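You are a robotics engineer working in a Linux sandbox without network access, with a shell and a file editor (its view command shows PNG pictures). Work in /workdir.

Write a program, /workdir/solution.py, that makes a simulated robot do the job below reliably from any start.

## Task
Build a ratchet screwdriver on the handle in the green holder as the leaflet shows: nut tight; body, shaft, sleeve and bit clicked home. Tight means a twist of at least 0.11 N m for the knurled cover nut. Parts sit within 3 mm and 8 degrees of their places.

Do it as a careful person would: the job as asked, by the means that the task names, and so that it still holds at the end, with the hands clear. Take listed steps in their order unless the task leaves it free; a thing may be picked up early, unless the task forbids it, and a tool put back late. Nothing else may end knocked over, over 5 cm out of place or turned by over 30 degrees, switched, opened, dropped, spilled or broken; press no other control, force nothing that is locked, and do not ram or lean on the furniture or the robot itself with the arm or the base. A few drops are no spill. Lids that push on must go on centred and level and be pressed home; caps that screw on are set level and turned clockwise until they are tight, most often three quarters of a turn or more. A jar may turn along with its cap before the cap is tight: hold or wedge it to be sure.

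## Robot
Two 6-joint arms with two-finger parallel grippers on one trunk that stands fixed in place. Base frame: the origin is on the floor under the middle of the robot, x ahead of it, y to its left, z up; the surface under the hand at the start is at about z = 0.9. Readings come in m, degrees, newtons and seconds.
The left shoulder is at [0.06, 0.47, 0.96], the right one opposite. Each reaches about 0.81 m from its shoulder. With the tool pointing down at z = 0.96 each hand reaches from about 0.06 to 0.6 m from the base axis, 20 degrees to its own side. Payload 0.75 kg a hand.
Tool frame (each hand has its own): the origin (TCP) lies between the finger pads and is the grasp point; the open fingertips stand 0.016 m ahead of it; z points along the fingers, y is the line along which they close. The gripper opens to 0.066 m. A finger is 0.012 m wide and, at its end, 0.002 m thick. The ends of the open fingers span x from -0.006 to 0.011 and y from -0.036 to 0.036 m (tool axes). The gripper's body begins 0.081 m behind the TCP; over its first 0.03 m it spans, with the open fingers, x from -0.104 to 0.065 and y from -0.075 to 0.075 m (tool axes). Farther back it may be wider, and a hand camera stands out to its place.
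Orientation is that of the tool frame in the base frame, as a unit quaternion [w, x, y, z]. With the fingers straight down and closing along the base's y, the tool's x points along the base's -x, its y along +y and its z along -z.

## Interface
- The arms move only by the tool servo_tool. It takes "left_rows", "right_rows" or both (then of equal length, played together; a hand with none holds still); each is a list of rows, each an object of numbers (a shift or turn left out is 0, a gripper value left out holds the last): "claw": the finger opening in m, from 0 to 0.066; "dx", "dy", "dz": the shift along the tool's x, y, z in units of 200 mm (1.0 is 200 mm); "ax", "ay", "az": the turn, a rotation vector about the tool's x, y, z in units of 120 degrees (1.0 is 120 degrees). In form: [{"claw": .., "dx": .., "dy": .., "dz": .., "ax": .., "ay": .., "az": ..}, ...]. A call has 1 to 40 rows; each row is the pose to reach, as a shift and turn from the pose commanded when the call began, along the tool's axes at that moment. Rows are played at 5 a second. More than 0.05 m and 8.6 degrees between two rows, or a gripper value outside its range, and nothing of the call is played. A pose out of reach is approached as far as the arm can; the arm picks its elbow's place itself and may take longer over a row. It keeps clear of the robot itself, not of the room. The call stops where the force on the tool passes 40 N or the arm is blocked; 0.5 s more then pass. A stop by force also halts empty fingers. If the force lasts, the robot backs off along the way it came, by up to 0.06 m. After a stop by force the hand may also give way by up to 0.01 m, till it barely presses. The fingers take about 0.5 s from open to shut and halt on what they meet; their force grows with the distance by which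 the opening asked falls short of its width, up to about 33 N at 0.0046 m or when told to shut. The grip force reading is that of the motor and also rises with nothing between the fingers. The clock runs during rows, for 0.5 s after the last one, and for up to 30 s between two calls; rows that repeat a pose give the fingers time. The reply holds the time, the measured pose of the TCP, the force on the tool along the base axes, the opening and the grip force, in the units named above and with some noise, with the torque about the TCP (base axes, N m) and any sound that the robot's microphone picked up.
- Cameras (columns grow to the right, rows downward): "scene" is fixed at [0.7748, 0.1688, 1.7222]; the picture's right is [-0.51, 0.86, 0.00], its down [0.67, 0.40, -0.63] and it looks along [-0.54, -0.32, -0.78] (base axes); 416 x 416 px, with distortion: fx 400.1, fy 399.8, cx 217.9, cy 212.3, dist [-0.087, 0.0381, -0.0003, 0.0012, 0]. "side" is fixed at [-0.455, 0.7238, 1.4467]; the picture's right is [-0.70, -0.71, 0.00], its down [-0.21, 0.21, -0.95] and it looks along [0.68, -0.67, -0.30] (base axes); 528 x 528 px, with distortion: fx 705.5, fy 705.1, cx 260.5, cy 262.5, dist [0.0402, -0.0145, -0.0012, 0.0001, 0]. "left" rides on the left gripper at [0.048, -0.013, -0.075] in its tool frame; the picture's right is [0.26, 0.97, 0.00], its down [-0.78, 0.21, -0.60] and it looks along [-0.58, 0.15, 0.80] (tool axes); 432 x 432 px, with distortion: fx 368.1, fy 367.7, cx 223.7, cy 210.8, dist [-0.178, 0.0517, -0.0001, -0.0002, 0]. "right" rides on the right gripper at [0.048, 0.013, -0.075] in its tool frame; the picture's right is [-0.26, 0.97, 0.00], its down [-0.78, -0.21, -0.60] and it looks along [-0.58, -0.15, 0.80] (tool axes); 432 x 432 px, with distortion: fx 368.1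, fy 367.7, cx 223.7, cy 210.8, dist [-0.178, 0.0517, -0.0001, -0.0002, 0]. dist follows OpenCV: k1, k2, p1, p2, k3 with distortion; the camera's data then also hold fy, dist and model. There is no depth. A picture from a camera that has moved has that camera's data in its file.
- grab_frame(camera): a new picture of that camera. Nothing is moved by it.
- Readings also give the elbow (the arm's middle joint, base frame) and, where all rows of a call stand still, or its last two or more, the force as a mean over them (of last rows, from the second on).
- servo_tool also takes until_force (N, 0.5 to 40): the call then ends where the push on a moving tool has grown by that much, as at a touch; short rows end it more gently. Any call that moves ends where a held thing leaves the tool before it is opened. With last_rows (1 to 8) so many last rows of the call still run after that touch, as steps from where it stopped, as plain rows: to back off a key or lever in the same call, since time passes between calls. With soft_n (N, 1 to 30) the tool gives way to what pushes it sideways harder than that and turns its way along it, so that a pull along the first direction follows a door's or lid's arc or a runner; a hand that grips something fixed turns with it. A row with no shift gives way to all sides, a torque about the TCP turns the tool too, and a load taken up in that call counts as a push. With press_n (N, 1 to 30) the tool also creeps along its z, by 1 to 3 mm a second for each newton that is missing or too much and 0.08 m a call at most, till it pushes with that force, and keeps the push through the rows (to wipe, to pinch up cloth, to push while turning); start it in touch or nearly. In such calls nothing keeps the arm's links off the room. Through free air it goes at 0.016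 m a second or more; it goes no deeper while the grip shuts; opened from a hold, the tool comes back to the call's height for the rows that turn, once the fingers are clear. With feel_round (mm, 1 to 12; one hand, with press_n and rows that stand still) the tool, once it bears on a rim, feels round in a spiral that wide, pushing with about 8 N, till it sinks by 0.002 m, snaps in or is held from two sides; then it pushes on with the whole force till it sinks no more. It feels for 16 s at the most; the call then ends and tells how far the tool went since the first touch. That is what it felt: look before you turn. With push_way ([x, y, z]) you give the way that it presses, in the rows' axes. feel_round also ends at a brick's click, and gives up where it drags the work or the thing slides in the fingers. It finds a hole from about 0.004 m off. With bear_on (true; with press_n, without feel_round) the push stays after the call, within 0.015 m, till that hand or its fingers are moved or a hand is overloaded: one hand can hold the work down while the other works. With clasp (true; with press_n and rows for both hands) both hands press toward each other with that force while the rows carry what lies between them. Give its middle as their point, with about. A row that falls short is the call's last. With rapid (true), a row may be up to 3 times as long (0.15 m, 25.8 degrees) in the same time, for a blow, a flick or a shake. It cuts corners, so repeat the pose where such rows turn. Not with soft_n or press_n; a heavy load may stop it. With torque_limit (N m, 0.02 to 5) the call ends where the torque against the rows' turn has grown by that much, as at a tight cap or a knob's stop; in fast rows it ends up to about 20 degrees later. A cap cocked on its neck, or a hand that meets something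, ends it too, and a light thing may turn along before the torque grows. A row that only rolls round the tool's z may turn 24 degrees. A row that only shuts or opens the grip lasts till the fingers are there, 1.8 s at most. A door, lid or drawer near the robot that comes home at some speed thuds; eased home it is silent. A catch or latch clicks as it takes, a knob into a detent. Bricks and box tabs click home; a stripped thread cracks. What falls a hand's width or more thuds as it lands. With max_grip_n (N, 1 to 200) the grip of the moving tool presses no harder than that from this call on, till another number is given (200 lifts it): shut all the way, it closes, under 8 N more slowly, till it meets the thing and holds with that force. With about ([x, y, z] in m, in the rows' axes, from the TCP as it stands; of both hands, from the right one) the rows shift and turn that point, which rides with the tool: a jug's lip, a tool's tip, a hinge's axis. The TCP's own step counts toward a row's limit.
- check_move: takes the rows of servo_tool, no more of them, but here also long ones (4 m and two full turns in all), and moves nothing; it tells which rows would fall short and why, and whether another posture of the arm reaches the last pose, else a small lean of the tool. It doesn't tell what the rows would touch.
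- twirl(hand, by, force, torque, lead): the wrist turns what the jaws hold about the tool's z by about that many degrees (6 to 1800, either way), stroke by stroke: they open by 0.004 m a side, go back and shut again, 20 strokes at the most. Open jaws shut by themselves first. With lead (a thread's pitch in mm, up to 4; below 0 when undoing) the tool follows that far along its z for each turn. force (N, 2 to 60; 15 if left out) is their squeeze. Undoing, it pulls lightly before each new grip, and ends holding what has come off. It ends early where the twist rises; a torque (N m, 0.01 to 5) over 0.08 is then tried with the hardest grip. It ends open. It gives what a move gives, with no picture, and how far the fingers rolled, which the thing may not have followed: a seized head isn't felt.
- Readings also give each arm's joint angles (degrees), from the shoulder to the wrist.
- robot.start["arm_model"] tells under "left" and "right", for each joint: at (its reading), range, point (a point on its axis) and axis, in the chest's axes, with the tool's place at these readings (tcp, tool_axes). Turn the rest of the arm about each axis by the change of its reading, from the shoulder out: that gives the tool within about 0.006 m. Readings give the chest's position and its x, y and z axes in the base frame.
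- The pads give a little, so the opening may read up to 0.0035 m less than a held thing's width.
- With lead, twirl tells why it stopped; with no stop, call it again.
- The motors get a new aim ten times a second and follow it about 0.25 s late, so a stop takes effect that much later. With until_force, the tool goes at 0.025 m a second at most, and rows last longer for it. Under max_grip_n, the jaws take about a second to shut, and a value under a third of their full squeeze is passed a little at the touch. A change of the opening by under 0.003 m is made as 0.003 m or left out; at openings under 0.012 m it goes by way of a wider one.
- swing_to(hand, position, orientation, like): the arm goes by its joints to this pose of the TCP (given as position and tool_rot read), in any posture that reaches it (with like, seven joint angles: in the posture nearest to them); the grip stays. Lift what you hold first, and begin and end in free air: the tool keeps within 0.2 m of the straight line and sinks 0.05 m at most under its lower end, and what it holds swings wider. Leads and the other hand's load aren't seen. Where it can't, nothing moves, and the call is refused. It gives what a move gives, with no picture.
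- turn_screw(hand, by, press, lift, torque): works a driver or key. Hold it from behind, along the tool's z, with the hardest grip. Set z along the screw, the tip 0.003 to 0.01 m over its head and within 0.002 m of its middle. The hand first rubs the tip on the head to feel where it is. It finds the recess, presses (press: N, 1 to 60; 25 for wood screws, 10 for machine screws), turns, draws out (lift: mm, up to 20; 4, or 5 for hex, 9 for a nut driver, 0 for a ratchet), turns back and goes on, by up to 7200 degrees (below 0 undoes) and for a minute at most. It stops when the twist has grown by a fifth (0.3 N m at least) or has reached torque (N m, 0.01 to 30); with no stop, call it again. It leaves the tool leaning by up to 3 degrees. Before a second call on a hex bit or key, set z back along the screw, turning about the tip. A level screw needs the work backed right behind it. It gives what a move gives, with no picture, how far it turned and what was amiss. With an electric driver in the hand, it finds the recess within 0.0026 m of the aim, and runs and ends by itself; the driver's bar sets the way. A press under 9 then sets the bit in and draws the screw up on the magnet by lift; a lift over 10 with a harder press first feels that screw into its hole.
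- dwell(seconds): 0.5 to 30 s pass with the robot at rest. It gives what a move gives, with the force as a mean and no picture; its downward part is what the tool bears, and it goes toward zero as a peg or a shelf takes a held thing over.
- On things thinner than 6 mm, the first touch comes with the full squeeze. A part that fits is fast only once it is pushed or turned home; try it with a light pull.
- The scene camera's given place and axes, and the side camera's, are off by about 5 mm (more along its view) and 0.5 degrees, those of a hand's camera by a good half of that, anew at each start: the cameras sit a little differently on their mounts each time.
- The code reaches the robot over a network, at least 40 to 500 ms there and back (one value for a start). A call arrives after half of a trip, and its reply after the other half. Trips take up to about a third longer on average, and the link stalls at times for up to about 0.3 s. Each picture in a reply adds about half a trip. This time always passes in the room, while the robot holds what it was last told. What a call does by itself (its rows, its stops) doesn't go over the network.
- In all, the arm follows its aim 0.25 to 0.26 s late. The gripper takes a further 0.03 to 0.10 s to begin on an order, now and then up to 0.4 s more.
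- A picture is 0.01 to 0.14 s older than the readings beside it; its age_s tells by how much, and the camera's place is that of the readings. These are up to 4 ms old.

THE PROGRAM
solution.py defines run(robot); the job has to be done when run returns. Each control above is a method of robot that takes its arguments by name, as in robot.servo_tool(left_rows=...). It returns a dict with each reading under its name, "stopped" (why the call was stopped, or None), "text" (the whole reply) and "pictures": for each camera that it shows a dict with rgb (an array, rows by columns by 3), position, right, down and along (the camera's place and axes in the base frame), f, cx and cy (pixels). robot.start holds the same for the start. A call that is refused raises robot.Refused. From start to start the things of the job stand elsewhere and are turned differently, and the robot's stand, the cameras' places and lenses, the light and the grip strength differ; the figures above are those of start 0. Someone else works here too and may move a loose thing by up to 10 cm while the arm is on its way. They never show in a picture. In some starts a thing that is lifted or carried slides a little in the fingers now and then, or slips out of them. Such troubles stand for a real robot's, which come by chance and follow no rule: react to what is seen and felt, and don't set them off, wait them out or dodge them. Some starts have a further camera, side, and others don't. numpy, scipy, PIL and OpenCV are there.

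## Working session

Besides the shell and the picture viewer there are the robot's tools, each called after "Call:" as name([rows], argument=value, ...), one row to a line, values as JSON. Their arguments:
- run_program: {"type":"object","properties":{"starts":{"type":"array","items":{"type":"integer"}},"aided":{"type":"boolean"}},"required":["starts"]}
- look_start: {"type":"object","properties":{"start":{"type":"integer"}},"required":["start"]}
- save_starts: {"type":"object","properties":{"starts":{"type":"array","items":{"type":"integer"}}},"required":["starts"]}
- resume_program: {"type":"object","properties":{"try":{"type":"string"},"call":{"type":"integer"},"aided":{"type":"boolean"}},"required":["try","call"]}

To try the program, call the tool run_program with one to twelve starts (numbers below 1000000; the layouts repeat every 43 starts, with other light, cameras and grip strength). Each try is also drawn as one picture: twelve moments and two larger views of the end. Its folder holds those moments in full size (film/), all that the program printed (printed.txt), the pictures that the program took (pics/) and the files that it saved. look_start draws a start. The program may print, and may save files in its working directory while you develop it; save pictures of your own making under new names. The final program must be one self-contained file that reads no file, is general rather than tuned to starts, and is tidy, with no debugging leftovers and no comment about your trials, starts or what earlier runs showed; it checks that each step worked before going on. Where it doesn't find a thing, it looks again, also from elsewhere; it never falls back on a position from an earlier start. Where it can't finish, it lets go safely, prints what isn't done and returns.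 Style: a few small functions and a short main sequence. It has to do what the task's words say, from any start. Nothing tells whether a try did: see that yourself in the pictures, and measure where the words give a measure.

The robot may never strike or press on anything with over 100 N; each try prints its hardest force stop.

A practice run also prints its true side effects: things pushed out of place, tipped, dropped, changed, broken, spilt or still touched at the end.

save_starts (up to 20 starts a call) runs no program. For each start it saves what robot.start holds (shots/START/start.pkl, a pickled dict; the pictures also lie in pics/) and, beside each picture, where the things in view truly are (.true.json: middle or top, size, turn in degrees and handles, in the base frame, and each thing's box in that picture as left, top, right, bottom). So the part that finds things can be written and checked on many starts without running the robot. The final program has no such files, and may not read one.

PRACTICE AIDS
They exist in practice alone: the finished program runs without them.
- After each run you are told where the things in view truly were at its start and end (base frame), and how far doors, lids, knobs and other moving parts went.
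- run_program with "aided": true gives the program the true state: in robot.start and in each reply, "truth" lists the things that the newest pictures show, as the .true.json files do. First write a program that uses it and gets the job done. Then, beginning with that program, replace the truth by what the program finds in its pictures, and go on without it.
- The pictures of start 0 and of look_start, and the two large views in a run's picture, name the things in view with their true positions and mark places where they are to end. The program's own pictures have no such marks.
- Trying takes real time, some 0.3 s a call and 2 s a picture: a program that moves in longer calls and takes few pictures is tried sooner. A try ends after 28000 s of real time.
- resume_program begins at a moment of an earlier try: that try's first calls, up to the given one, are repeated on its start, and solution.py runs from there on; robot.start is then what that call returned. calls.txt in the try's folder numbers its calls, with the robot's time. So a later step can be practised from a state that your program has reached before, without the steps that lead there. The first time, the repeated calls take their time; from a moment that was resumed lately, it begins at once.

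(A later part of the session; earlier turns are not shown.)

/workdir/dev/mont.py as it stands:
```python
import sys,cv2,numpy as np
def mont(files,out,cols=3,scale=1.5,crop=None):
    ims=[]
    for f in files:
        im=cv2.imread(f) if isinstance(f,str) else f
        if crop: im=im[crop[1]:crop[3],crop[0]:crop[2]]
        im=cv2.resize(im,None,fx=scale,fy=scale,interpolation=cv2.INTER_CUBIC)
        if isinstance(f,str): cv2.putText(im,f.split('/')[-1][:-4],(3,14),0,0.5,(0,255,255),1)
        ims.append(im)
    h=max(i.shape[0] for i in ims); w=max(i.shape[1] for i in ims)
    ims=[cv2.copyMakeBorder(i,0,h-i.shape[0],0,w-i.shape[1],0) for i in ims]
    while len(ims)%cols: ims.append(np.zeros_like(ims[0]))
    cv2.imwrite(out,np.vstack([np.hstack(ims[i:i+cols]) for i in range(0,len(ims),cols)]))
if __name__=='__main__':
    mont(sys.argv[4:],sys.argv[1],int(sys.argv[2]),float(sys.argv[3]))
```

```bash
cd /workdir/runs/031_start7; cut -c1-170 log.txt | grep -v "^     <" | sed -n 1,260p
```

```text
   sight 1 0.73 0.58 0.60 0.29 0.52 0.27 ([0.418, -0.222, 0.9], np.float64(1.0), 0) 1s
   look 2 r d6.0 [-2.9 0.6 -0.3 3.9 2.2 1.3] 0.72  holder:0.76 [5.2 -1.1 0.0 0.0 0.0 -0.3] T [0.423, -0.22] y-90 t0 z0.908
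   sight 3 0.89 0.84 0.84 0.85 0.88 0.64 ([0.632, -0.303, 0.9], np.float64(1.0), -1) 0s
   sight 4 0.71 0.71 0.71 0.70 0.70 0.69 ([0.454, 0.07, 0.925], np.float64(1.0), -5) 6s
   look 5 r d4.0 [-0.7 -1.4 0.3 0.3 0.1 -0.2] 0.68  board:0.87 [4.1 -0.5 0.0 0.0 0.0 -0.1] T [0.453, 0.074] y-94 t0 z0.9
   look 6 l d6.0 [5.9 -2.5 0.7 -0.5 -0.2 -3.0] 0.68  board:0.91 T [0.453, 0.074] y-94 t0 z0.9
 find bit
   look 7 r d4.0 [0.8 2.8 1.3 -0.2 0.0 0.1] 0.71  board:0.90 T [0.453, 0.074] y-94 t0 z0.9
   sight 8 0.26 0.60 0.26 0.21 0.54 0.32 ([0.326, -0.056, 0.903], np.float64(0.0), -91) 3s
   look 9 r d3.5 [-0.0 0.6 -0.3 0.0 0.0 0.1] 0.73  board:0.96 T [0.453, 0.074] y-94 t0 z0.9
   sight 10 0.56 0.42 0.37 0.49 0.45 0.30 ([0.325, -0.057, 0.903], np.float64(0.0), -90) 1s
 found [ 0.325 -0.057  0.903] T [0.322, -0.066] y0 t90 z0.9
 plan bit right cost 40 lean 10 -80 w8 to sleeve [0.424, -0.223, 1.12] [54, 23, 87, 7, 63, -39] [14, -15, 124, 95, 45, 72] 0s
MOUNT body call 17 clock 61.4 real 35
 plan body left cost 5 lean 15 15 w31 to table [0.339, -0.009, 0.9] [-35, 26, 75, 0, 64, 0] [-60, 31, 67, 0, 67, 0] 2s
   look 11 l d4.0 [-2.7 -5.3 -0.4 0.0 0.0 -0.2] 0.63  body:0.60 [0.3 0.2 -0.2 0.3 -0.3 0.1] T [0.49, 0.171] y-94 t0 z0.905
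   look 12 l d0.8 [-0.1 0.1 -0.3 0.1 -0.1 -0.0] 0.65  body:0.63 [-0.0 0.1 -0.0 0.2 0.0 0.1] T [0.49, 0.171] y-94 t0 z0.905
   look 13 l d0.7 [0.0 -0.3 0.3 -0.0 -0.0 0.0] 0.69  body:0.68 [0.0 -0.1 -0.0 -0.1 0.1 0.1] T [0.49, 0.171] y-94 t0 z0.905
  picked F[1.9, -0.7, -1.3] w29.5
   look 14 l d2.5 [0.8 2.2 1.0 -0.0 0.0 0.2] 0.75 board:0.94 body:0.76 [-0.3 -0.0 -0.1 0.2 -0.2 0.3] T [0.335, -0.005] y-120 t0 z0.915
   look 15 l d0.6 [0.1 -0.0 -0.1 0.1 0.0 0.0] 0.73 board:0.94 body:0.73 [0.0 0.0 -0.0 -0.0 0.0 0.0] T [0.336, -0.006] y-120 t1 z0.907
  release [0.0 0.0 -0.1 1.2 0.6 -0.1] F[-2.2, 1.9, 0.8] w29.5
 plan body right cost 6 lean 10 10 w31 to handle [0.424, -0.222, 0.995] [59, 32, 65, 0, 73, -1] [31, 12, 78, 9, 85, -59] 0s
   look 16 r d3.1 [-0.7 -1.2 -0.5 -0.0 -0.0 -0.1] 0.74  body:0.67 [-0.0 0.1 0.0 -0.1 -0.2 -0.3] T [0.335, -0.006] y-120 t0 z0.9
   look 17 r d0.8 [0.2 0.1 -0.4 -0.0 -0.1 0.0] 0.75  body:0.69 [-0.1 -0.0 0.0 0.1 0.2 0.0] T [0.335, -0.006] y-120 t0 z0.9
   look 18 r d0.7 [-0.0 0.1 0.2 0.1 0.1 0.0] 0.74  body:0.69 [0.0 -0.0 -0.0 0.0 0.1 0.0] T [0.335, -0.006] y-120 t0 z0.9
  picked F[-0.4, -0.7, -1.6] w29.8
   look 19 r d4.0 [0.5 0.2 -0.3 -0.1 -0.0 0.1] 0.72 handle:0.69 body:0.73 [0.6 0.3 -0.1 -0.4 0.6 0.6] T [0.422, -0.221] y-90 t1 z1.032
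   look 20 r d0.8 [0.5 0.2 -0.2 0.1 0.0 0.0] 0.72 handle:0.68 body:0.74 [0.0 0.0 0.0 -0.1 0.0 0.0] T [0.424, -0.22] y-90 t0 z1.022
     enter [0.5 -1.4 -2.6 -0.9 -0.3 0.6] F[1.5, 0.9, -1.4] w29.8 18
     sink [-1.2 -1.3 -1.0 -0.2 0.2 0.0] F[-1.6, -0.8, -3.9] w29.8 3
  release [-1.2 -1.3 1.0 -0.2 0.2 0.0] F[-1.6, -0.8, -3.9] w29.8
   look 21 r d0.6 [-0.1 -0.2 0.4 -0.0 0.1 0.0] 0.72  body:0.68 [0.2 0.2 0.8 0.2 -0.4 -0.0] T [0.423, -0.22] y-90 t1 z0.996
   look 22 r d2.8 [0.2 -0.1 0.1 -0.1 -0.1 -0.0] 0.65  body:0.60 [0.2 -0.0 -0.1 -0.1 -0.2 0.1] T [0.423, -0.22] y-90 t1 z0.996
   look 23 r d0.9 [0.1 0.3 0.0 0.1 -0.1 0.0] 0.67  body:0.65 [-0.0 0.0 0.0 0.0 0.1 -0.0] T [0.423, -0.22] y-90 t1 z0.996
     enter [-0.2 -0.5 0.3 -0.2 1.2 -0.1] F[-5.8, -4.9, -4.1] w20.9 8
     press 12 F[-1.3, -0.5, -1.4] w20.9 2
   look 24 r d1.1 [0.1 -0.0 -0.2 0.0 -0.1 0.0] 0.66  body:0.62 [0.2 0.1 -0.5 -0.1 0.1 0.2] T [0.423, -0.22] y-90 t0 z0.995
DONE body
MOUNT bush call 104 clock 257.8 real 118
 plan bush left cost 3 lean 10 10 w14 to table [0.339, 0.008, 0.9] [-36, 19, 87, -3, 65, 14] [-60, 33, 68, 3, 69, -16] 1s
   look 25 l d3.4 [-0.5 -0.2 -1.8 -0.1 -0.2 -0.1] 0.77  bush:0.75 [-0.1 0.0 -0.0 0.3 -0.3 0.0] T [0.431, 0.185] y-94 t0 z0.925
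   look 26 l d0.7 [0.0 -0.0 0.2 -0.0 -0.0 -0.0] 0.76  bush:0.73 [0.0 0.1 -0.0 0.2 -0.1 0.0] T [0.431, 0.185] y-94 t0 z0.925
   look 27 l d0.7 [0.1 -0.2 -0.0 0.0 0.1 -0.0] 0.74  bush:0.76 [-0.1 -0.0 -0.0 0.2 -0.0 0.0] T [0.431, 0.185] y-94 t0 z0.925
  picked F[-1.9, 1.5, -2.4] w13.2
   look 28 l d4.0 [-0.4 2.2 2.2 0.1 0.3 -0.0] 0.69 board:0.87 bush:0.70 [-0.4 0.1 0.5 -0.2 -0.4 0.1] T [0.337, 0.011] y-89 t0 z0.916
   look 29 l d0.7 [-0.1 0.1 0.2 -0.0 -0.1 -0.0] 0.68 board:0.87 bush:0.66 [-0.1 0.0 0.1 -0.0 -0.0 0.0] T [0.336, 0.009] y-89 t0 z0.907
  release [0.0 0.0 0.6 -0.2 -0.2 0.1] F[-1.3, 2.8, 4.5] w13.2
 plan bush right cost 14 lean 10 10 w14 to body [0.424, -0.222, 1.019] [60, 36, 64, 0, 71, 0] [37, 11, 81, -6, 81, 38] 0s
   look 30 r d4.0 [-2.2 0.4 0.4 -0.3 0.2 -0.0] 0.76  bush:0.66 [0.3 -0.1 -0.0 -0.2 0.4 -0.0] T [0.336, 0.008] y-89 t0 z0.9
   look 31 r d0.7 [0.2 0.1 -0.3 0.0 -0.1 -0.0] 0.71  bush:0.68 [-0.0 -0.0 -0.0 -0.1 -0.0 0.0] T [0.336, 0.008] y-89 t0 z0.9
   look 32 r d0.7 [0.4 0.3 0.1 0.1 0.0 0.0] 0.72  bush:0.65 [-0.1 -0.1 -0.0 -0.1 0.0 0.0] T [0.336, 0.008] y-89 t0 z0.9
  picked F[1.7, 2.3, 0.2] w13.2
   look 33 r d4.0 [0.9 -1.6 0.4 -0.1 -0.0 0.0] 0.65 body:0.62 bush:0.68 [-0.2 0.1 1.5 0.1 0.0 0.1] T [0.426, -0.222] y-149 t1 z1.051
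   look 34 r d0.7 [-0.1 0.2 -0.3 0.1 -0.0 -0.0] 0.69 body:0.66 bush:0.73 [-0.1 -0.0 0.2 -0.1 -0.0 0.0] T [0.424, -0.219] y-148 t1 z1.043
     enter [0.4 0.3 -3.7 -0.8 1.3 0.1] F[1.1, 0.5, -0.2] w13.2 5
     sink [0.4 0.3 0.3 -0.8 1.3 0.1] F[1.1, 0.5, -0.2] w13.2 0
  release [0.4 0.3 16.3 -0.8 1.3 0.1] F[1.1, 0.5, -0.2] w13.2
   look 35 r d0.9 [0.0 -0.0 -0.3 0.0 -0.0 -0.0] 0.70  bush:0.67 [0.0 0.0 -0.1 -0.0 0.1 0.0] T [0.423, -0.22] y-148 t0 z1.019
DONE bush
MOUNT pawl 1 call 159 clock 384.3 real 176
 plan pawl 1 left cost 11 lean 15 15 w5 to table [0.339, -0.008, 0.9] [-46, 22, 82, 11, 65, -45] [-57, 33, 67, -9, 68, 36] 1s
   look 36 l d3.4 [1.4 -1.3 -0.5 -0.2 -0.2 0.0] 0.71  pawl 1:0.64 [-0.0 0.0 -0.0 0.3 0.1 -0.6] T [0.428, 0.141] y-94 t0 z0.916 | [0.425, 0.096] y-94 t0 z0.916
   look 37 l d0.7 [-0.1 -0.2 -0.4 0.0 -0.0 -0.0] 0.70  pawl 1:0.73 [0.1 0.0 -0.0 0.1 0.0 -0.1] T [0.428, 0.141] y-94 t0 z0.916 | [0.425, 0.096] y-94 t0 z0.916
   look 38 l d0.7 [-0.0 0.0 -0.1 0.1 0.1 -0.0] 0.69  pawl 1:0.69 [0.0 -0.0 0.0 0.1 0.0 -0.0] T [0.428, 0.141] y-94 t0 z0.916 | [0.425, 0.096] y-94 t0 z0.916
  picked F[-0.3, 0.0, -2.5] w3.8
   look 39 l d4.0 [-0.5 0.0 -0.4 0.1 0.0 -0.1] 0.61 board:0.97 pawl 1:0.64 [0.4 0.1 -0.4 -0.0 1.1 0.3] T [0.335, -0.004] y-178 t2 z0.915 | [0.425, 0.095] y-94 t0 z0.916
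   look 40 l d0.7 [-0.1 0.0 -0.1 -0.0 0.0 0.0] 0.60 board:-1.00 pawl 1:0.65 [0.1 0.0 -0.0 -0.1 0.2 -0.1] T [0.336, -0.005] y-178 t1 z0.905 | [0.425, 0.095] y-94 t0 z0.916
  release [0.0 0.0 0.9 0.9 0.1 0.0] F[0.9, -1.5, 6.0] w3.8
 plan pawl 1 right cost 13 lean 10 10 w5 to body [0.424, -0.212, 1.019] [57, 34, 65, 6, 73, -34] [38, 12, 77, -6, 83, 38] 0s
   look 41 r d4.0 [-1.7 0.5 0.1 0.0 0.1 0.2] 0.79  pawl 1:0.80 [-0.1 0.2 0.0 -0.1 -0.0 0.9] T [0.336, -0.006] y-178 t0 z0.9 | [0.425, 0.095] y-94 t0 z0.916
   look 42 r d0.8 [-0.2 -0.1 -0.0 -0.2 0.0 -0.0] 0.81  pawl 1:0.82 [0.1 0.0 0.0 -0.0 -0.1 0.1] T [0.336, -0.006] y-178 t0 z0.9 | [0.425, 0.095] y-94 t0 z0.916
   look 43 r d0.8 [0.0 0.1 0.2 0.1 -0.0 0.0] 0.80  pawl 1:0.79 [-0.0 -0.0 0.0 -0.0 -0.1 0.1] T [0.336, -0.006] y-178 t0 z0.9 | [0.425, 0.095] y-94 t0 z0.916
  picked F[2.2, 1.5, -0.9] w3.8
   look 44 r d4.0 [1.4 -0.9 -0.2 0.0 0.1 0.1] 0.70 body:0.69 pawl 1:0.76 [-0.1 0.0 0.0 0.1 0.0 0.4] T [0.423, -0.21] y90 t0 z1.052 | [0.425, 0.095] y-94 t0 z0.916
   look 45 r d0.7 [0.2 0.1 0.1 -0.1 -0.1 -0.1] 0.71 body:0.67 pawl 1:0.77 [0.1 -0.0 -0.0 -0.0 0.1 -0.2] T [0.423, -0.21] y91 t0 z1.043 | [0.425, 0.095] y-94 t0 z0.916
     enter [-0.5 0.4 -3.5 -1.0 1.5 -0.3] F[-3.2, -3.5, -3.3] w3.8 8
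     sink [-0.0 -0.1 0.4 -0.1 0.0 -0.1] F[1.1, 0.1, -0.4] w3.8 2
  release [-0.0 0.7 7.4 -0.1 0.0 -0.1] F[1.1, 0.1, -0.4] w3.8
   look 46 r d0.6 [-0.1 -0.2 0.3 -0.1 -0.0 -0.0] 0.69  pawl 1:0.69 [-0.0 -0.1 -0.2 0.3 -0.0 0.8] T [0.423, -0.21] y91 t0 z1.019 | [0.425, 0.095] y-94 t0 z0.916
DONE pawl 1
MOUNT pawl 2 call 213 clock 511.1 real 233
 plan pawl 2 left cost 8 lean 10 10 w5 to table [0.339, 0.024, 0.9] [-48, 31, 67, 7, 75, -45] [-55, 34, 66, -9, 77, 67] 1s
   look 47 l d4.0 [0.9 -0.5 0.5 0.0 -0.4 0.3] 0.67  pawl 2:0.61 [-0.3 -0.1 -0.0 0.3 0.0 -0.0] T [0.423, -0.21] y91 t0 z1.019 | [0.425, 0.095] y-94 t0 z0.916
   look 48 l d0.8 [-0.2 0.2 0.2 -0.0 0.1 0.1] 0.66  pawl 2:0.65 [0.1 0.1 -0.0 0.1 0.0 -0.2] T [0.423, -0.21] y91 t0 z1.019 | [0.425, 0.095] y-94 t0 z0.916
   look 49 l d0.7 [-0.1 -0.1 0.0 -0.0 0.0 -0.1] 0.69  pawl 2:0.67 [0.0 -0.0 -0.0 0.1 0.0 -0.3] T [0.423, -0.21] y91 t0 z1.019 | [0.425, 0.095] y-94 t0 z0.916
  picked F[-2.8, 3.3, -2.4] w3.8
   look 50 l d4.0 [-0.8 0.1 -0.4 0.1 0.1 -0.1] 0.68 board:0.97 pawl 2:0.73 [0.1 0.1 -0.7 -0.0 1.7 0.3] T [0.423, -0.21] y91 t0 z1.019 | [0.335, 0.027] y151 t0 z0.914
   look 51 l d0.9 [-0.1 0.0 -0.0 0.0 0.0 -0.0] 0.67 board:-1.00 pawl 2:0.73 [0.1 0.0 -0.0 -0.0 0.1 0.0] T [0.423, -0.21] y91 t0 z1.019 | [0.337, 0.025] y152 t2 z0.904
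  release [0.0 0.0 0.5 0.5 0.5 0.2] F[-2.6, 4.2, 0.8] w3.8
 plan pawl 2 right cost 16 lean 20 20 w5 to body [0.424, -0.232, 1.019] [61, 31, 72, 0, 57, 1] [39, 4, 89, -13, 71, 41] 0s
   look 52 r d4.0 [-1.6 0.1 0.7 0.2 0.2 0.1] 0.81  pawl 2:0.81 [-0.0 0.3 0.0 -0.1 -0.0 1.4] T [0.423, -0.21] y91 t0 z1.019 | [0.335, 0.026] y152 t0 z0.9
   look 53 r d0.8 [-0.0 -0.2 -0.2 -0.0 -0.1 -0.0] 0.80  pawl 2:0.81 [0.0 0.1 0.0 -0.0 -0.0 0.2] T [0.423, -0.21] y91 t0 z1.019 | [0.335, 0.026] y152 t0 z0.9
   look 54 r d0.8 [0.0 0.2 -0.2 0.0 -0.0 -0.0] 0.85  pawl 2:0.79 [-0.0 -0.1 0.0 0.0 -0.0 0.1] T [0.423, -0.21] y91 t0 z1.019 | [0.335, 0.026] y152 t0 z0.9
  picked F[0.8, 0.9, 0.1] w3.8
   look 55 r d4.0 [1.7 0.5 1.3 -0.4 0.0 0.3] 0.66 body:0.69 pawl 2:0.67 [0.2 -0.0 -0.0 -0.1 -0.1 -0.3] T [0.423, -0.21] y91 t0 z1.019 | [0.426, -0.227] y91 t0 z1.054
   look 56 r d0.8 [0.0 0.0 -0.1 0.0 0.0 -0.1] 0.68 body:0.74 pawl 2:0.68 [0.0 0.0 -0.0 0.0 0.0 0.1] T [0.423, -0.21] y91 t0 z1.019 | [0.424, -0.229] y91 t1 z1.044
     enter [-1.1 -0.2 -2.1 -0.7 1.6 -0.1] F[-1.6, -0.2, -2.1] w3.8 5
     sink [0.1 -0.0 0.4 0.1 0.1 -0.0] F[-0.4, -1.9, -1.6] w3.8 3
  release [0.1 -0.8 7.4 0.1 0.1 -0.0] F[-0.4, -1.9, -1.6] w3.8
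   look 57 r d0.6 [-0.1 -0.0 0.4 -0.0 0.0 -0.0] 0.67  pawl 2:0.69 [0.0 0.1 0.2 -0.6 0.0 0.2] T [0.423, -0.21] y91 t0 z1.019 | [0.423, -0.23] y91 t0 z1.019
DONE pawl 2
MOUNT gear call 265 clock 634.8 real 287
 plan gear left cost 11 lean 15 15 w11 to table [0.339, -0.008, 0.9] [-39, 33, 63, -3, 69, 11] [-61, 32, 68, 5, 66, -18] 1s
   look 58 l d4.0 [1.2 -1.2 0.2 -0.0 0.6 0.1] 0.67  gear:0.66 [0.5 0.1 0.0 -0.1 -0.6 0.1] T [0.486, 0.111] y-94 t0 z0.916
   look 59 l d0.9 [-0.1 0.1 0.1 0.0 -0.0 0.1] 0.68  gear:0.67 [0.2 -0.0 0.0 -0.1 0.0 0.0] T [0.486, 0.111] y-94 t0 z0.916
   look 60 l d0.7 [-0.4 0.2 0.0 0.1 0.1 -0.0] 0.64  gear:0.64 [0.0 -0.1 -0.0 -0.1 -0.0 -0.0] T [0.486, 0.111] y-94 t0 z0.916
  picked F[6.8, -6.2, 2.0] w9.8
   look 61 l d2.9 [0.5 1.2 0.2 0.0 -0.6 0.2] 0.71 board:0.90 gear:0.76 [0.2 0.1 0.0 -0.2 -0.2 0.2] T [0.335, -0.003] y-90 t1 z0.916
   look 62 l d0.6 [0.0 -0.1 0.2 -0.0 -0.0 -0.0] 0.71 board:0.88 gear:0.73 [-0.0 0.0 0.0 -0.0 -0.1 0.0] T [0.335, -0.005] y-90 t2 z0.906
  release [0.0 0.0 0.3 0.8 0.5 0.1] F[-1.9, 4.0, -1.4] w9.8
 plan gear right cost 5 lean 10 10 w11 to body [0.424, -0.221, 1.022] [58, 32, 67, 3, 72, -18] [31, 11, 76, 7, 85, -44] 0s
   look 63 r d4.0 [-0.2 -2.2 -1.3 0.4 0.0 0.0] 0.79  gear:0.71 [-0.2 0.5 0.0 0.1 -0.1 0.1] T [0.333, -0.005] y-90 t0 z0.9
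   look 64 r d0.7 [0.2 0.1 -0.1 -0.0 0.0 -0.0] 0.79  gear:0.70 [-0.1 -0.0 0.0 0.1 -0.0 -0.0] T [0.333, -0.005] y-90 t0 z0.9
   look 65 r d0.8 [0.2 0.2 0.3 -0.1 0.3 -0.0] 0.76  gear:0.67 [-0.1 -0.1 -0.0 0.1 -0.0 -0.0] T [0.333, -0.005] y-90 t0 z0.9
  picked F[-1.7, -2.9, -1.2] w9.8
   look 66 r d4.0 [0.7 0.9 0.7 -0.4 -0.1 -0.6] 0.65 body:0.64 gear:0.68 [0.0 -0.2 0.3 0.6 -0.3 0.1] T [0.425, -0.218] y-90 t1 z1.049
   look 67 r d0.8 [-0.0 -0.1 -0.1 0.1 0.0 0.0] 0.66 body:0.68 gear:0.67 [-0.1 -0.0 0.1 0.0 -0.1 -0.0] T [0.423, -0.219] y-90 t1 z1.04
     enter [0.5 -0.9 0.1 -0.1 -0.2 -0.2] F[1.8, 0.5, 0.8] w9.8 13
     sink [-0.3 -0.8 0.1 -0.2 0.1 -0.0] F[4.6, 2.4, 2.3] w9.8 2
  release [-0.3 -0.8 4.1 -0.2 0.1 -0.0] F[4.6, 2.4, 2.3] w9.8
   look 68 r d0.6 [-0.0 -0.1 0.1 0.1 -0.0 -0.1] 0.65  gear:0.64 [-0.0 -0.1 0.0 0.0 -0.3 -0.0] T [0.423, -0.22] y-90 t0 z1.022
DONE gear
MOUNT collar call 333 clock 786.9 real 355
 plan collar right cost 51 lean 30 30 w38 to body [0.424, -0.222, 1.018] [50, 40, 55, -6, 55, 12] [31, -3, 103, 9, 51, -17] 0s
   look 69 r d4.0 [-1.7 -0.4 -0.3 -0.2 -0.1 0.3] 0.66  collar:0.63 [-0.0 -0.0 0.0 -0.3 0.2 0.0] T [0.479, 0.013] y-94 t0 z0.925
   look 70 r d0.8 [-0.1 -0.2 -0.1 0.1 0.1 -0.4] 0.64  collar:0.62 [-0.0 -0.1 -0.0 0.1 -0.3 0.0] T [0.479, 0.013] y-94 t0 z0.925
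   look 71 r d0.7 [0.6 0.8 -0.4 0.3 -0.2 0.2] 0.62  collar:0.61 [0.1 0.0 -0.1 0.1 -0.1 0.0] T [0.479, 0.013] y-94 t0 z0.925
  picked F[-0.7, -0.9, -2.3] w37.9
   look 72 r d4.0 [2.3 0.7 3.6 -0.0 0.2 0.3] 0.67 body:0.69 collar:0.65 [-0.2 0.1 0.4 -0.3 -0.3 0.4] T [0.424, -0.22] y-90 t1 z1.057
   look 73 r d0.8 [-0.1 0.5 -0.3 -0.0 0.0 0.0] 0.66 body:0.72 collar:0.66 [-0.0 -0.0 0.0 -0.1 0.2 -0.1] T [0.421, -0.221] y-90 t0 z1.041
     enter [1.6 1.0 -0.4 -0.0 0.1 0.3] F[-1.0, -1.5, -1.0] w37.9 14
     sink [2.1 1.5 1.4 0.6 -0.8 -0.0] F[1.9, 0.9, 4.2] w37.9 11
  release [2.1 1.5 1.4 0.6 -0.8 -0.0] F[1.9, 0.9, 4.2] w37.9
   look 74 r d0.7 [0.2 0.0 -0.1 -0.0 -0.1 0.1] 0.63  collar:0.55 [-0.4 0.2 1.2 0.1 0.6 -0.0] T [0.423, -0.22] y-91 t0 z1.019
DONE collar
MOUNT nut call 375 clock 873.1 real 406
 plan nut right cost 19 lean 25 25 w39 to body [0.425, -0.222, 1.033] [44, 33, 66, 6, 56, -14] [35, 0, 95, -3, 61, 7] 0s
   look 75 r d4.0 [-1.1 -0.2 -0.6 -0.2 0.3 0.0] 0.73  nut:0.72 [0.1 0.2 -0.1 -0.3 0.2 -0.0] T [0.475, -0.044] y-94 t0 z0.925
   look 76 r d0.8 [0.1 0.1 0.3 -0.1 -0.1 0.0] 0.71  nut:0.75 [0.1 0.1 -0.0 -0.1 0.1 -0.0] T [0.475, -0.044] y-94 t0 z0.925
   look 77 r d0.8 [0.5 -0.2 -0.6 0.1 0.1 -0.1] 0.69  nut:0.71 [0.2 -0.1 -0.0 0.0 -0.0 0.0] T [0.475, -0.044] y-94 t0 z0.925
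  picked F[2.9, 1.8, -1.6] w37.9
   look 78 r d4.0 [-0.6 -0.8 0.7 -0.0 -0.4 -0.2] 0.58 body:0.68 nut:0.74 [-0.1 -0.2 0.1 0.1 0.0 -1.1] T [0.424, -0.222] y-121 t1 z1.064
   look 79 r d0.8 [0.3 0.6 -0.7 0.0 -0.1 0.1] 0.60 body:0.63 nut:0.74 [-0.0 -0.0 0.0 -0.0 -0.0 -0.1] T [0.422, -0.221] y-122 t1 z1.053
     enter [0.0 0.2 -2.2 -0.2 0.4 -0.0] F[-3.2, -2.7, -4.0] w37.9 19
     sink [-0.9 -0.4 0.6 0.1 -0.1 0.0] F[-2.3, -1.8, -3.3] w37.9 1
  release [-0.9 -0.4 4.6 0.1 -0.1 0.0] F[-2.3, -1.8, -3.3] w37.9
   look 80 r d0.7 [0.6 0.1 -1.1 0.1 -0.2 -0.0] 0.64  nut:0.72 [0.2 0.1 2.3 -0.5 -0.2 0.0] T [0.423, -0.22] y-122 t0 z1.037
   look 81 r d4.0 [-1.1 -0.8 1.7 0.1 0.5 0.2] 0.71  nut:0.66 [-0.3 0.1 2.1 1.4 -0.1 0.0] T [0.423, -0.22] y-122 t0 z1.037
   look 82 r d1.2 [-0.2 0.2 -0.8 0.0 -0.1 0.1] 0.70  nut:0.71 [0.1 -0.1 -0.7 -1.4 0.3 -0.0] T [0.423, -0.22] y-122 t0 z1.037
  stroke [0.01 0.04 0.02 0.01] F[1.8, 0.0, -0.1] w37.9
   look 83 r d0.8 [-0.1 0.3 0.4 -0.1 0.1 -0.0] 0.73  nut:0.72 [0.0 0.1 -0.2 -0.0 -0.1 -0.0] T [0.423, -0.22] y119 t0 z1.037
  stroke [-0.01  0.04  0.    0.06] F[-1.2, -0.4, -0.3] w37.9
   look 84 r d0.5 [0.0 0.1 0.1 0.2 -0.0 0.1] 0.73  nut:0.73 [0.1 0.1 -0.6 -0.1 -0.1 0.0] T [0.422, -0.22] y-1 t0 z1.036
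  stroke [ 0.02  0.03 -0.01  0.02] F[-1.9, -3.0, -0.2] w38.2
   look 85 r d0.5 [-0.0 -0.2 -0.3 -0.0 -0.0 -0.0] 0.73  nut:0.73 [-0.4 -0.3 -0.8 0.3 -0.2 -0.0] T [0.422, -0.22] y-121 t0 z1.036
  stroke [ 0.01 -0.02  0.01  0.03] F[2.1, 3.3, 3.9] w37.9
   look 86 r d0.5 [-0.0 0.1 0.0 -0.0 0.0 0.0] 0.73  nut:0.73 [-0.0 -0.0 -0.3 -0.0 0.1 -0.0] T [0.423, -0.22] y120 t0 z1.035
  stroke [-0.01  0.04  0.05  0.04] F[2.0, 1.7, 3.2] w37.9
   look 87 r d0.6 [0.2 -0.2 0.0 -0.1 -0.0 -0.0] 0.74  nut:0.74 [-0.0 -0.1 -0.5 -0.2 0.1 0.0] T [0.423, -0.22] y0 t0 z1.035
  stroke [0.   0.01 0.03 0.07] F[1.4, 0.6, 1.5] w38.2
   look 88 r d0.5 [-0.4 0.1 -0.1 -0.0 0.1 0.0] 0.73  nut:0.72 [0.1 -0.2 -0.4 -0.0 0.2 0.0] T [0.424, -0.22] y-120 t1 z1.034
  stroke [ 0.01  0.04 -0.02 -0.  ] F[-1.1, -0.5, 0.3] w37.9
   look 89 r d0.5 [0.1 -0.1 0.1 0.1 -0.0 0.0] 0.73  nut:0.70 [0.1 0.0 -0.5 -0.1 -0.0 0.0] T [0.423, -0.22] y120 t0 z1.034
  stroke [-0.01  0.02  0.02 -0.03] F[-2.1, -0.8, 0.0] w37.9
   look 90 r d0.6 [-0.0 0.2 -0.4 0.1 -0.0 -0.0] 0.74  nut:0.74 [0.0 0.3 -0.8 -0.1 0.0 0.0] T [0.423, -0.22] y0 t0 z1.033
  stroke [0.04 0.06 0.01 0.13] F[-2.6, -1.8, -3.0] w38.2
   look 91 r d0.6 [0.1 -0.1 0.1 -0.1 -0.0 0.0] 0.75  nut:0.75 [-0.1 0.0 -0.5 0.1 -0.1 -0.0] T [0.423, -0.22] y-118 t0 z1.033
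  stroke [0.32 0.23] F[0.7, 0.3, 0.3] w38.2
   look 92 r d3.8 [0.4 -0.5 0.5 0.1 -0.2 -0.4] 0.70  nut:0.77 [0.2 -0.2 -0.2 0.2 -0.0 0.0] T [0.423, -0.22] y-126 t0 z1.033
DONE nut
MOUNT shaft call 528 clock 1240.5 real 613
 plan shaft right cost 67 lean 45 45 w11 to gear [0.424, -0.222, 1.041] [54, 39, 55, -14, 43, 20] [29, -12, 103, 15, 46, -22] 1s
   look 93 r d4.0 [-2.5 -0.2 -0.6 0.0 0.1 0.2] 0.78  shaft:0.71 [-0.1 0.1 -0.0 0.2 0.1 0.0] T [0.482, 0.061] y-94 t0 z0.913
   look 94 r d0.8 [0.3 0.1 -0.1 -0.1 -0.0 -0.1] 0.76  shaft:0.69 [0.1 -0.2 -0.0 0.0 -0.0 -0.0] T [0.482, 0.061] y-94 t0 z0.913
   look 95 r d0.7 [0.3 0.4 0.8 0.2 -0.1 -0.1] 0.76  shaft:0.71 [0.1 -0.1 0.0 -0.1 0.1 0.0] T [0.482, 0.061] y-94 t0 z0.913
  picked F[-4.5, -5.8, -2.9] w9.6
   look 96 r d4.0 [0.5 0.2 0.8 0.1 -0.3 0.5] 0.80 gear:-1.00 shaft:0.78 [-1.3 0.4 0.8 -0.5 -1.3 0.1] T [0.423, -0.22] y-90 t2 z1.081
   look 97 r d0.8 [0.3 -0.0 0.2 0.1 -0.1 -0.1] 0.81 gear:-1.00 shaft:0.77 [0.0 -0.0 -0.1 -0.0 0.1 -0.1] T [0.426, -0.221] y-91 t1 z1.064
     enter [1.0 -2.4 -2.1 -0.6 0.2 0.2] F[1.3, 0.1, 0.4] w9.6 8
     sink [-0.8 -0.9 -2.4 -0.3 0.5 -0.1] F[0.5, 0.6, -0.8] w9.6 3
  release [-0.8 -0.9 0.6 -0.3 0.5 -0.1] F[0.5, 0.6, -0.8] w9.6
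   look 98 r d0.7 [-0.2 0.0 -0.1 -0.2 0.2 0.1] 0.78  shaft:0.72 [-0.0 -0.0 -1.6 -0.0 -0.5 -0.0] T [0.423, -0.22] y-90 t0 z1.043
   look 99 r d4.0 [0.7 -1.0 -0.3 -0.2 0.2 -0.4] 0.76  shaft:0.62 [0.2 -0.1 1.8 -0.2 0.4 -0.0] T [0.423, -0.22] y-90 t0 z1.043
   look 100 r d0.8 [-0.0 -0.3 0.3 -0.1 0.1 0.0] 0.67  shaft:0.54 [0.1 -0.0 0.3 0.2 -0.0 0.0] T [0.423, -0.22] y-90 t0 z1.043
     enter [1.3 -0.2 -2.6 0.1 -0.0 0.0] F[5.0, 2.0, 3.2] w0.0 5
     press 12 F[-1.1, 0.1, 2.9] w0.0 2
   look 101 r d0.8 [0.6 0.5 0.5 0.3 -0.2 -0.1] 0.75  shaft:0.62 [-0.0 -0.0 -0.1 -0.1 0.0 -0.0] T [0.423, -0.22] y-90 t0 z1.041
DONE shaft
MOUNT magnet call 580 clock 1347.9 real 668
 plan magnet right cost 52 lean 30 30 w6 to shaft [0.423, -0.223, 1.106] [55, 39, 59, 0, 53, -1] [36, -4, 87, -3, 67, 7] 0s
   look 102 r d4.0 [-4.2 1.6 -0.5 -0.3 -0.1 -0.1] 0.74  magnet:0.84 [0.0 -0.1 -0.0 0.0 0.0 0.0] T [0.421, 0.051] y-94 t0 z0.921
   look 103 r d0.8 [0.1 0.6 0.3 0.1 -0.1 -0.0] 0.67  magnet:0.83 [0.0 0.0 0.0 0.0 0.0 -0.0] T [0.421, 0.051] y-94 t0 z0.921
   look 104 r d0.6 [-0.2 -0.2 0.0 0.1 0.1 0.1] 0.69  magnet:0.83 [0.0 0.0 0.0 0.0 -0.0 -0.0] T [0.421, 0.051] y-94 t0 z0.921
  picked F[-1.2, -2.3, -1.3] w4.8
   look 105 r d4.0 [1.3 -1.6 2.0 0.1 0.2 0.2] 0.73 shaft:0.69 magnet:-1.00 [-0.7 -0.0 -0.6 -0.1 -0.5 -0.2] T [0.423, -0.225] y-120 t1 z1.142
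   look 106 r d0.8 [-0.0 0.0 -0.1 -0.0 0.0 -0.0] 0.76 shaft:0.75 magnet:-1.00 [-0.0 -0.0 -0.0 -0.0 -0.2 -0.0] T [0.421, -0.221] y-120 t1 z1.124
     enter [3.4 3.1 -2.5 -0.5 1.0 0.0] F[-3.2, -2.5, -4.0] w4.8 9
     sink [1.8 1.0 1.5 0.8 -1.1 0.1] F[2.4, 1.8, 4.7] w4.8 5
  release [1.8 1.0 4.5 0.8 -1.1 0.1] F[2.4, 1.8, 4.7] w4.8
   look 107 r d0.7 [0.3 -0.1 0.4 -0.0 -0.1 -0.0] 0.75  magnet:0.70 [0.0 -0.1 0.2 -0.0 -0.1 -0.0] T [0.423, -0.221] y-123 t0 z1.106
DONE magnet
MOUNT sleeve call 616 clock 1424.1 real 704
 plan sleeve right cost 21 lean 25 25 w15 to shaft [0.423, -0.223, 1.103] [52, 33, 65, 2, 58, -4] [28, 2, 77, 13, 80, -31] 0s
   look 108 r d4.0 [-3.4 1.6 -1.9 -0.2 0.0 0.0] 0.75  sleeve:0.68 [-0.0 -0.1 0.0 -0.2 0.1 -0.0] T [0.418, 0.006] y-94 t0 z0.925
   look 109 r d0.7 [-0.0 0.1 0.2 -0.0 0.1 -0.0] 0.72  sleeve:0.64 [0.2 -0.0 0.0 0.1 -0.2 -0.0] T [0.418, 0.006] y-94 t0 z0.925
   look 110 r d0.8 [0.5 0.7 -0.5 0.1 -0.2 -0.1] 0.77  sleeve:0.74 [-0.0 0.3 0.0 0.1 0.1 0.1] T [0.418, 0.006] y-94 t0 z0.925
  picked F[4.8, 6.6, 1.3] w14.2
   look 111 r d4.0 [-0.0 -1.6 0.7 0.2 0.1 0.2] 0.79 shaft:0.65 sleeve:0.72 [-0.4 -0.1 0.6 -0.1 -0.0 -0.5] T [0.423, -0.224] y-90 t1 z1.135
   look 112 r d0.7 [0.1 -0.4 0.0 -0.2 -0.0 0.0] 0.79 shaft:0.67 sleeve:0.75 [-0.1 -0.0 0.1 -0.0 -0.0 -0.0] T [0.424, -0.222] y-91 t0 z1.124
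     enter [3.9 2.2 -0.4 -0.1 -0.4 -0.1] F[-2.2, -3.4, -1.4] w14.2 19
     sink [0.6 1.1 1.6 0.9 -1.0 -0.0] F[0.5, 1.3, 3.2] w14.2 8
  release [0.6 1.1 3.6 0.9 -1.0 -0.0] F[0.5, 1.3, 3.2] w14.2
   look 113 r d0.6 [-0.0 -0.1 0.0 -0.1 -0.0 0.1] 0.82  sleeve:0.75 [0.2 0.1 0.9 -0.1 -0.3 -0.1] T [0.423, -0.22] y-93 t0 z1.105
   look 114 r d2.0 [-0.0 0.3 -0.1 0.1 -0.0 -0.1] 0.85  sleeve:0.81 [0.1 -0.1 -0.0 -0.0 -0.0 -0.2] T [0.423, -0.22] y-93 t0 z1.105
   look 115 r d0.9 [0.2 0.1 0.3 0.0 -0.0 -0.1] 0.83  sleeve:0.80 [-0.0 0.1 0.3 -0.0 0.0 -0.1] T [0.423, -0.22] y-93 t0 z1.105
     enter [2.6 2.9 -2.8 0.4 0.8 -0.0] F[1.8, 0.9, 2.3] w0.0 7
     press 12 F[-1.4, -1.3, -0.4] w0.0 2
     press 18 F[-4.1, -2.3, -4.5] w0.0 2
   look 116 r d1.0 [-0.1 -0.2 -0.0 -0.1 0.1 0.1] 0.84  sleeve:0.78 [-0.0 0.0 -0.3 0.0 0.0 -0.4] T [0.422, -0.22] y-98 t0 z1.103
DONE sleeve
MOUNT bit call 677 clock 1549.2 real 781
 plan bit right cost 39 lean 10 -80 w8 to sleeve [0.423, -0.222, 1.12] [54, 23, 87, 7, 63, -38] [8, 23, 76, 76, 108, 76] 0s
   look 117 r d4.0 [-1.0 2.1 -1.6 0.2 -0.5 0.2] 0.83  bit:0.83 [0.0 -0.1 0.0 0.1 0.1 0.4] T [0.322, -0.066] y0 t90 z0.9
   look 118 r d0.8 [0.2 0.0 0.3 0.0 -0.0 -0.0] 0.76  bit:0.77 [-0.1 -0.0 -0.0 0.0 0.1 -0.0] T [0.322, -0.066] y0 t90 z0.9
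   look 119 r d0.6 [-0.1 0.2 0.3 0.0 -0.0 0.0] 0.73  bit:0.76 [0.0 -0.1 -0.0 0.0 0.1 0.2] T [0.322, -0.066] y0 t90 z0.9
  picked F[-3.8, -3.4, -2.2] w5.8
   look 120 r d4.0 [-0.2 -0.0 -0.0 0.2 -0.1 0.8] 0.81 sleeve:-1.00 bit:0.70 [-0.2 0.0 0.1 0.3 0.2 -0.1] T [0.423, -0.224] y-151 t0 z1.146
   look 121 r d0.8 [-0.0 -0.0 -0.0 -0.0 0.0 -0.0] 0.82 sleeve:-1.00 bit:0.69 [-0.0 0.0 0.0 0.0 0.1 -0.0] T [0.422, -0.226] y-152 t1 z1.136
     enter [1.0 1.0 1.0 -0.1 1.3 0.7] F[-0.9, -0.9, 2.9] w5.8 4
     sink [-1.1 0.6 5.3 1.1 -0.7 -0.0] F[1.1, -1.1, 6.6] w5.8 3
   look 122 r d0.6 [-0.0 -0.0 -0.0 -0.0 0.0 0.0] 0.82 sleeve:-1.00 bit:0.70 [0.1 -0.0 -0.0 -0.1 0.0 -0.0] T [0.421, -0.225] y-152 t1 z1.137
     enter [0.4 0.5 1.0 -0.3 1.2 0.0] F[-4.1, -1.1, 0.5] w5.8 4
     sink [-1.1 0.7 5.5 1.4 -0.6 -0.0] F[5.3, 0.1, 9.8] w5.8 3
   look 123 r d0.6 [0.1 -0.0 -0.0 -0.0 -0.0 -0.0] 0.81 sleeve:-1.00 bit:0.66 [0.0 0.0 0.0 -0.0 0.1 -0.0] T [0.421, -0.224] y-152 t0 z1.137
     enter [0.7 0.8 0.9 0.1 0.4 -0.5] F[-1.1, -1.0, 3.6] w5.8 8
     sink [-1.4 1.2 4.8 1.9 -0.4 -0.1] F[1.1, -0.6, 8.3] w5.8 3
   look 124 r d0.5 [-0.0 0.0 0.0 0.0 0.0 0.0] 0.81 sleeve:-1.00 bit:0.69 [0.1 0.0 0.0 -0.0 -0.1 -0.0] T [0.42, -0.225] y-151 t2 z1.139
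     enter [2.3 1.3 1.0 0.9 1.3 -0.8] F[-1.3, -1.3, 2.8] w5.8 8
     sink [-0.9 1.1 5.2 1.7 -0.2 0.1] F[3.8, -0.3, 8.6] w5.8 3
   look 125 r d0.5 [-0.0 0.0 0.1 0.1 0.0 0.0] 0.81 sleeve:-1.00 bit:0.69 [0.1 0.0 0.0 -0.0 0.0 -0.0] T [0.422, -0.225] y-151 t1 z1.138
     enter [2.6 1.7 1.0 1.1 0.7 -0.4] F[2.0, -0.3, 3.6] w5.8 8
     sink [-0.4 1.0 5.4 1.6 -0.2 -0.1] F[-2.9, -1.2, 5.8] w5.8 3
   look 126 r d0.5 [0.0 0.0 0.0 0.0 -0.0 -0.0] 0.83 sleeve:-1.00 bit:0.74 [0.1 -0.0 0.0 -0.1 -0.1 0.0] T [0.422, -0.223] y-151 t1 z1.138
     enter [2.7 1.5 1.3 1.6 0.4 -0.2] F[1.0, -0.4, 4.3] w5.8 12
     sink [-1.4 0.9 5.5 1.6 -0.7 0.0] F[5.3, 0.1, 9.8] w5.8 3
!! bit: the bit does not go in call 772
 plan bit right cost 34 lean 26 25 w6 to sleeve [0.423, -0.222, 1.12] [28, 4, 64, 13, 89, -27] [29, 2, 75, 12, 81, -29] 0s
   look 127 r d4.0 [-0.9 -3.2 0.8 0.2 0.0 -0.4] 0.62/0.62  bit:0.15 [0.0 0.9 0.2 1.0 0.0 -0.3] T [0.42, -0.225] y-151 t0 z1.133
!! bit: the bit is not where it was call 776
 find bit
!! bit: the arm has not got there call 779
!! Not done: bit (the arm has not got there). call 781
END calls 785 real 931
```

```bash
cd /workdir/runs/031_start7; python ../../dev/mont.py ../../v/a.png 3 0.62 117bit.jpg 119bit.jpg 120bit.jpg 121bit.jpg 113sleeve.jpg 127bit.jpg; grep "^     <" log.txt | cut -c1-140 | head -20; ls
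```

```text
     < 100  heard: snap
     < 576  heard: snap
     < 673  heard: snap
001sight.jpg
002holder.jpg
003sight.jpg
004sight.jpg
005board.jpg
006board.jpg
007board.jpg
008sight.jpg
009board.jpg
010sight.jpg
011body.jpg
012body.jpg
013body.jpg
014body.jpg
015body.jpg
016body.jpg
017body.jpg
018body.jpg
019body.jpg
020body.jpg
021body.jpg
022body.jpg
023body.jpg
024body.jpg
025bush.jpg
026bush.jpg
027bush.jpg
028bush.jpg
029bush.jpg
030bush.jpg
031bush.jpg
032bush.jpg
033bush.jpg
034bush.jpg
035bush.jpg
036pawl1.jpg
037pawl1.jpg
038pawl1.jpg
039pawl1.jpg
040pawl1.jpg
041pawl1.jpg
042pawl1.jpg
043pawl1.jpg
044pawl1.jpg
045pawl1.jpg
046pawl1.jpg
047pawl2.jpg
048pawl2.jpg
049pawl2.jpg
050pawl2.jpg
051pawl2.jpg
052pawl2.jpg
053pawl2.jpg
054pawl2.jpg
055pawl2.jpg
056pawl2.jpg
057pawl2.jpg
058gear.jpg
059gear.jpg
060gear.jpg
061gear.jpg
062gear.jpg
063gear.jpg
064gear.jpg
065gear.jpg
066gear.jpg
067gear.jpg
068gear.jpg
069collar.jpg
070collar.jpg
071collar.jpg
072collar.jpg
073collar.jpg
074collar.jpg
075nut.jpg
076nut.jpg
077nut.jpg
078nut.jpg
079nut.jpg
080nut.jpg
081nut.jpg
082nut.jpg
083nut.jpg
084nut.jpg
085nut.jpg
086nut.jpg
087nut.jpg
088nut.jpg
089nut.jpg
090nut.jpg
091nut.jpg
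092nut.jpg
093shaft.jpg
094shaft.jpg
095shaft.jpg
096shaft.jpg
097shaft.jpg
098shaft.jpg
099shaft.jpg
100shaft.jpg
101shaft.jpg
102magnet.jpg
103magnet.jpg
104magnet.jpg
105magnet.jpg
106magnet.jpg
107magnet.jpg
108sleeve.jpg
109sleeve.jpg
110sleeve.jpg
111sleeve.jpg
112sleeve.jpg
113sleeve.jpg
114sleeve.jpg
115sleeve.jpg
116sleeve.jpg
117bit.jpg
118bit.jpg
119bit.jpg
120bit.jpg
121bit.jpg
122bit.jpg
123bit.jpg
124bit.jpg
125bit.jpg
126bit.jpg
127bit.jpg
calls.txt
film
film.png
log.txt
pics
printed.txt
shots.pkl
solution.py
state_bit.pkl
state_body.pkl
state_bush.pkl
state_collar.pkl
state_gear.pkl
state_magnet.pkl
state_nut.pkl
state_pawl1.pkl
state_pawl2.pkl
state_shaft.pkl
state_sleeve.pkl
```

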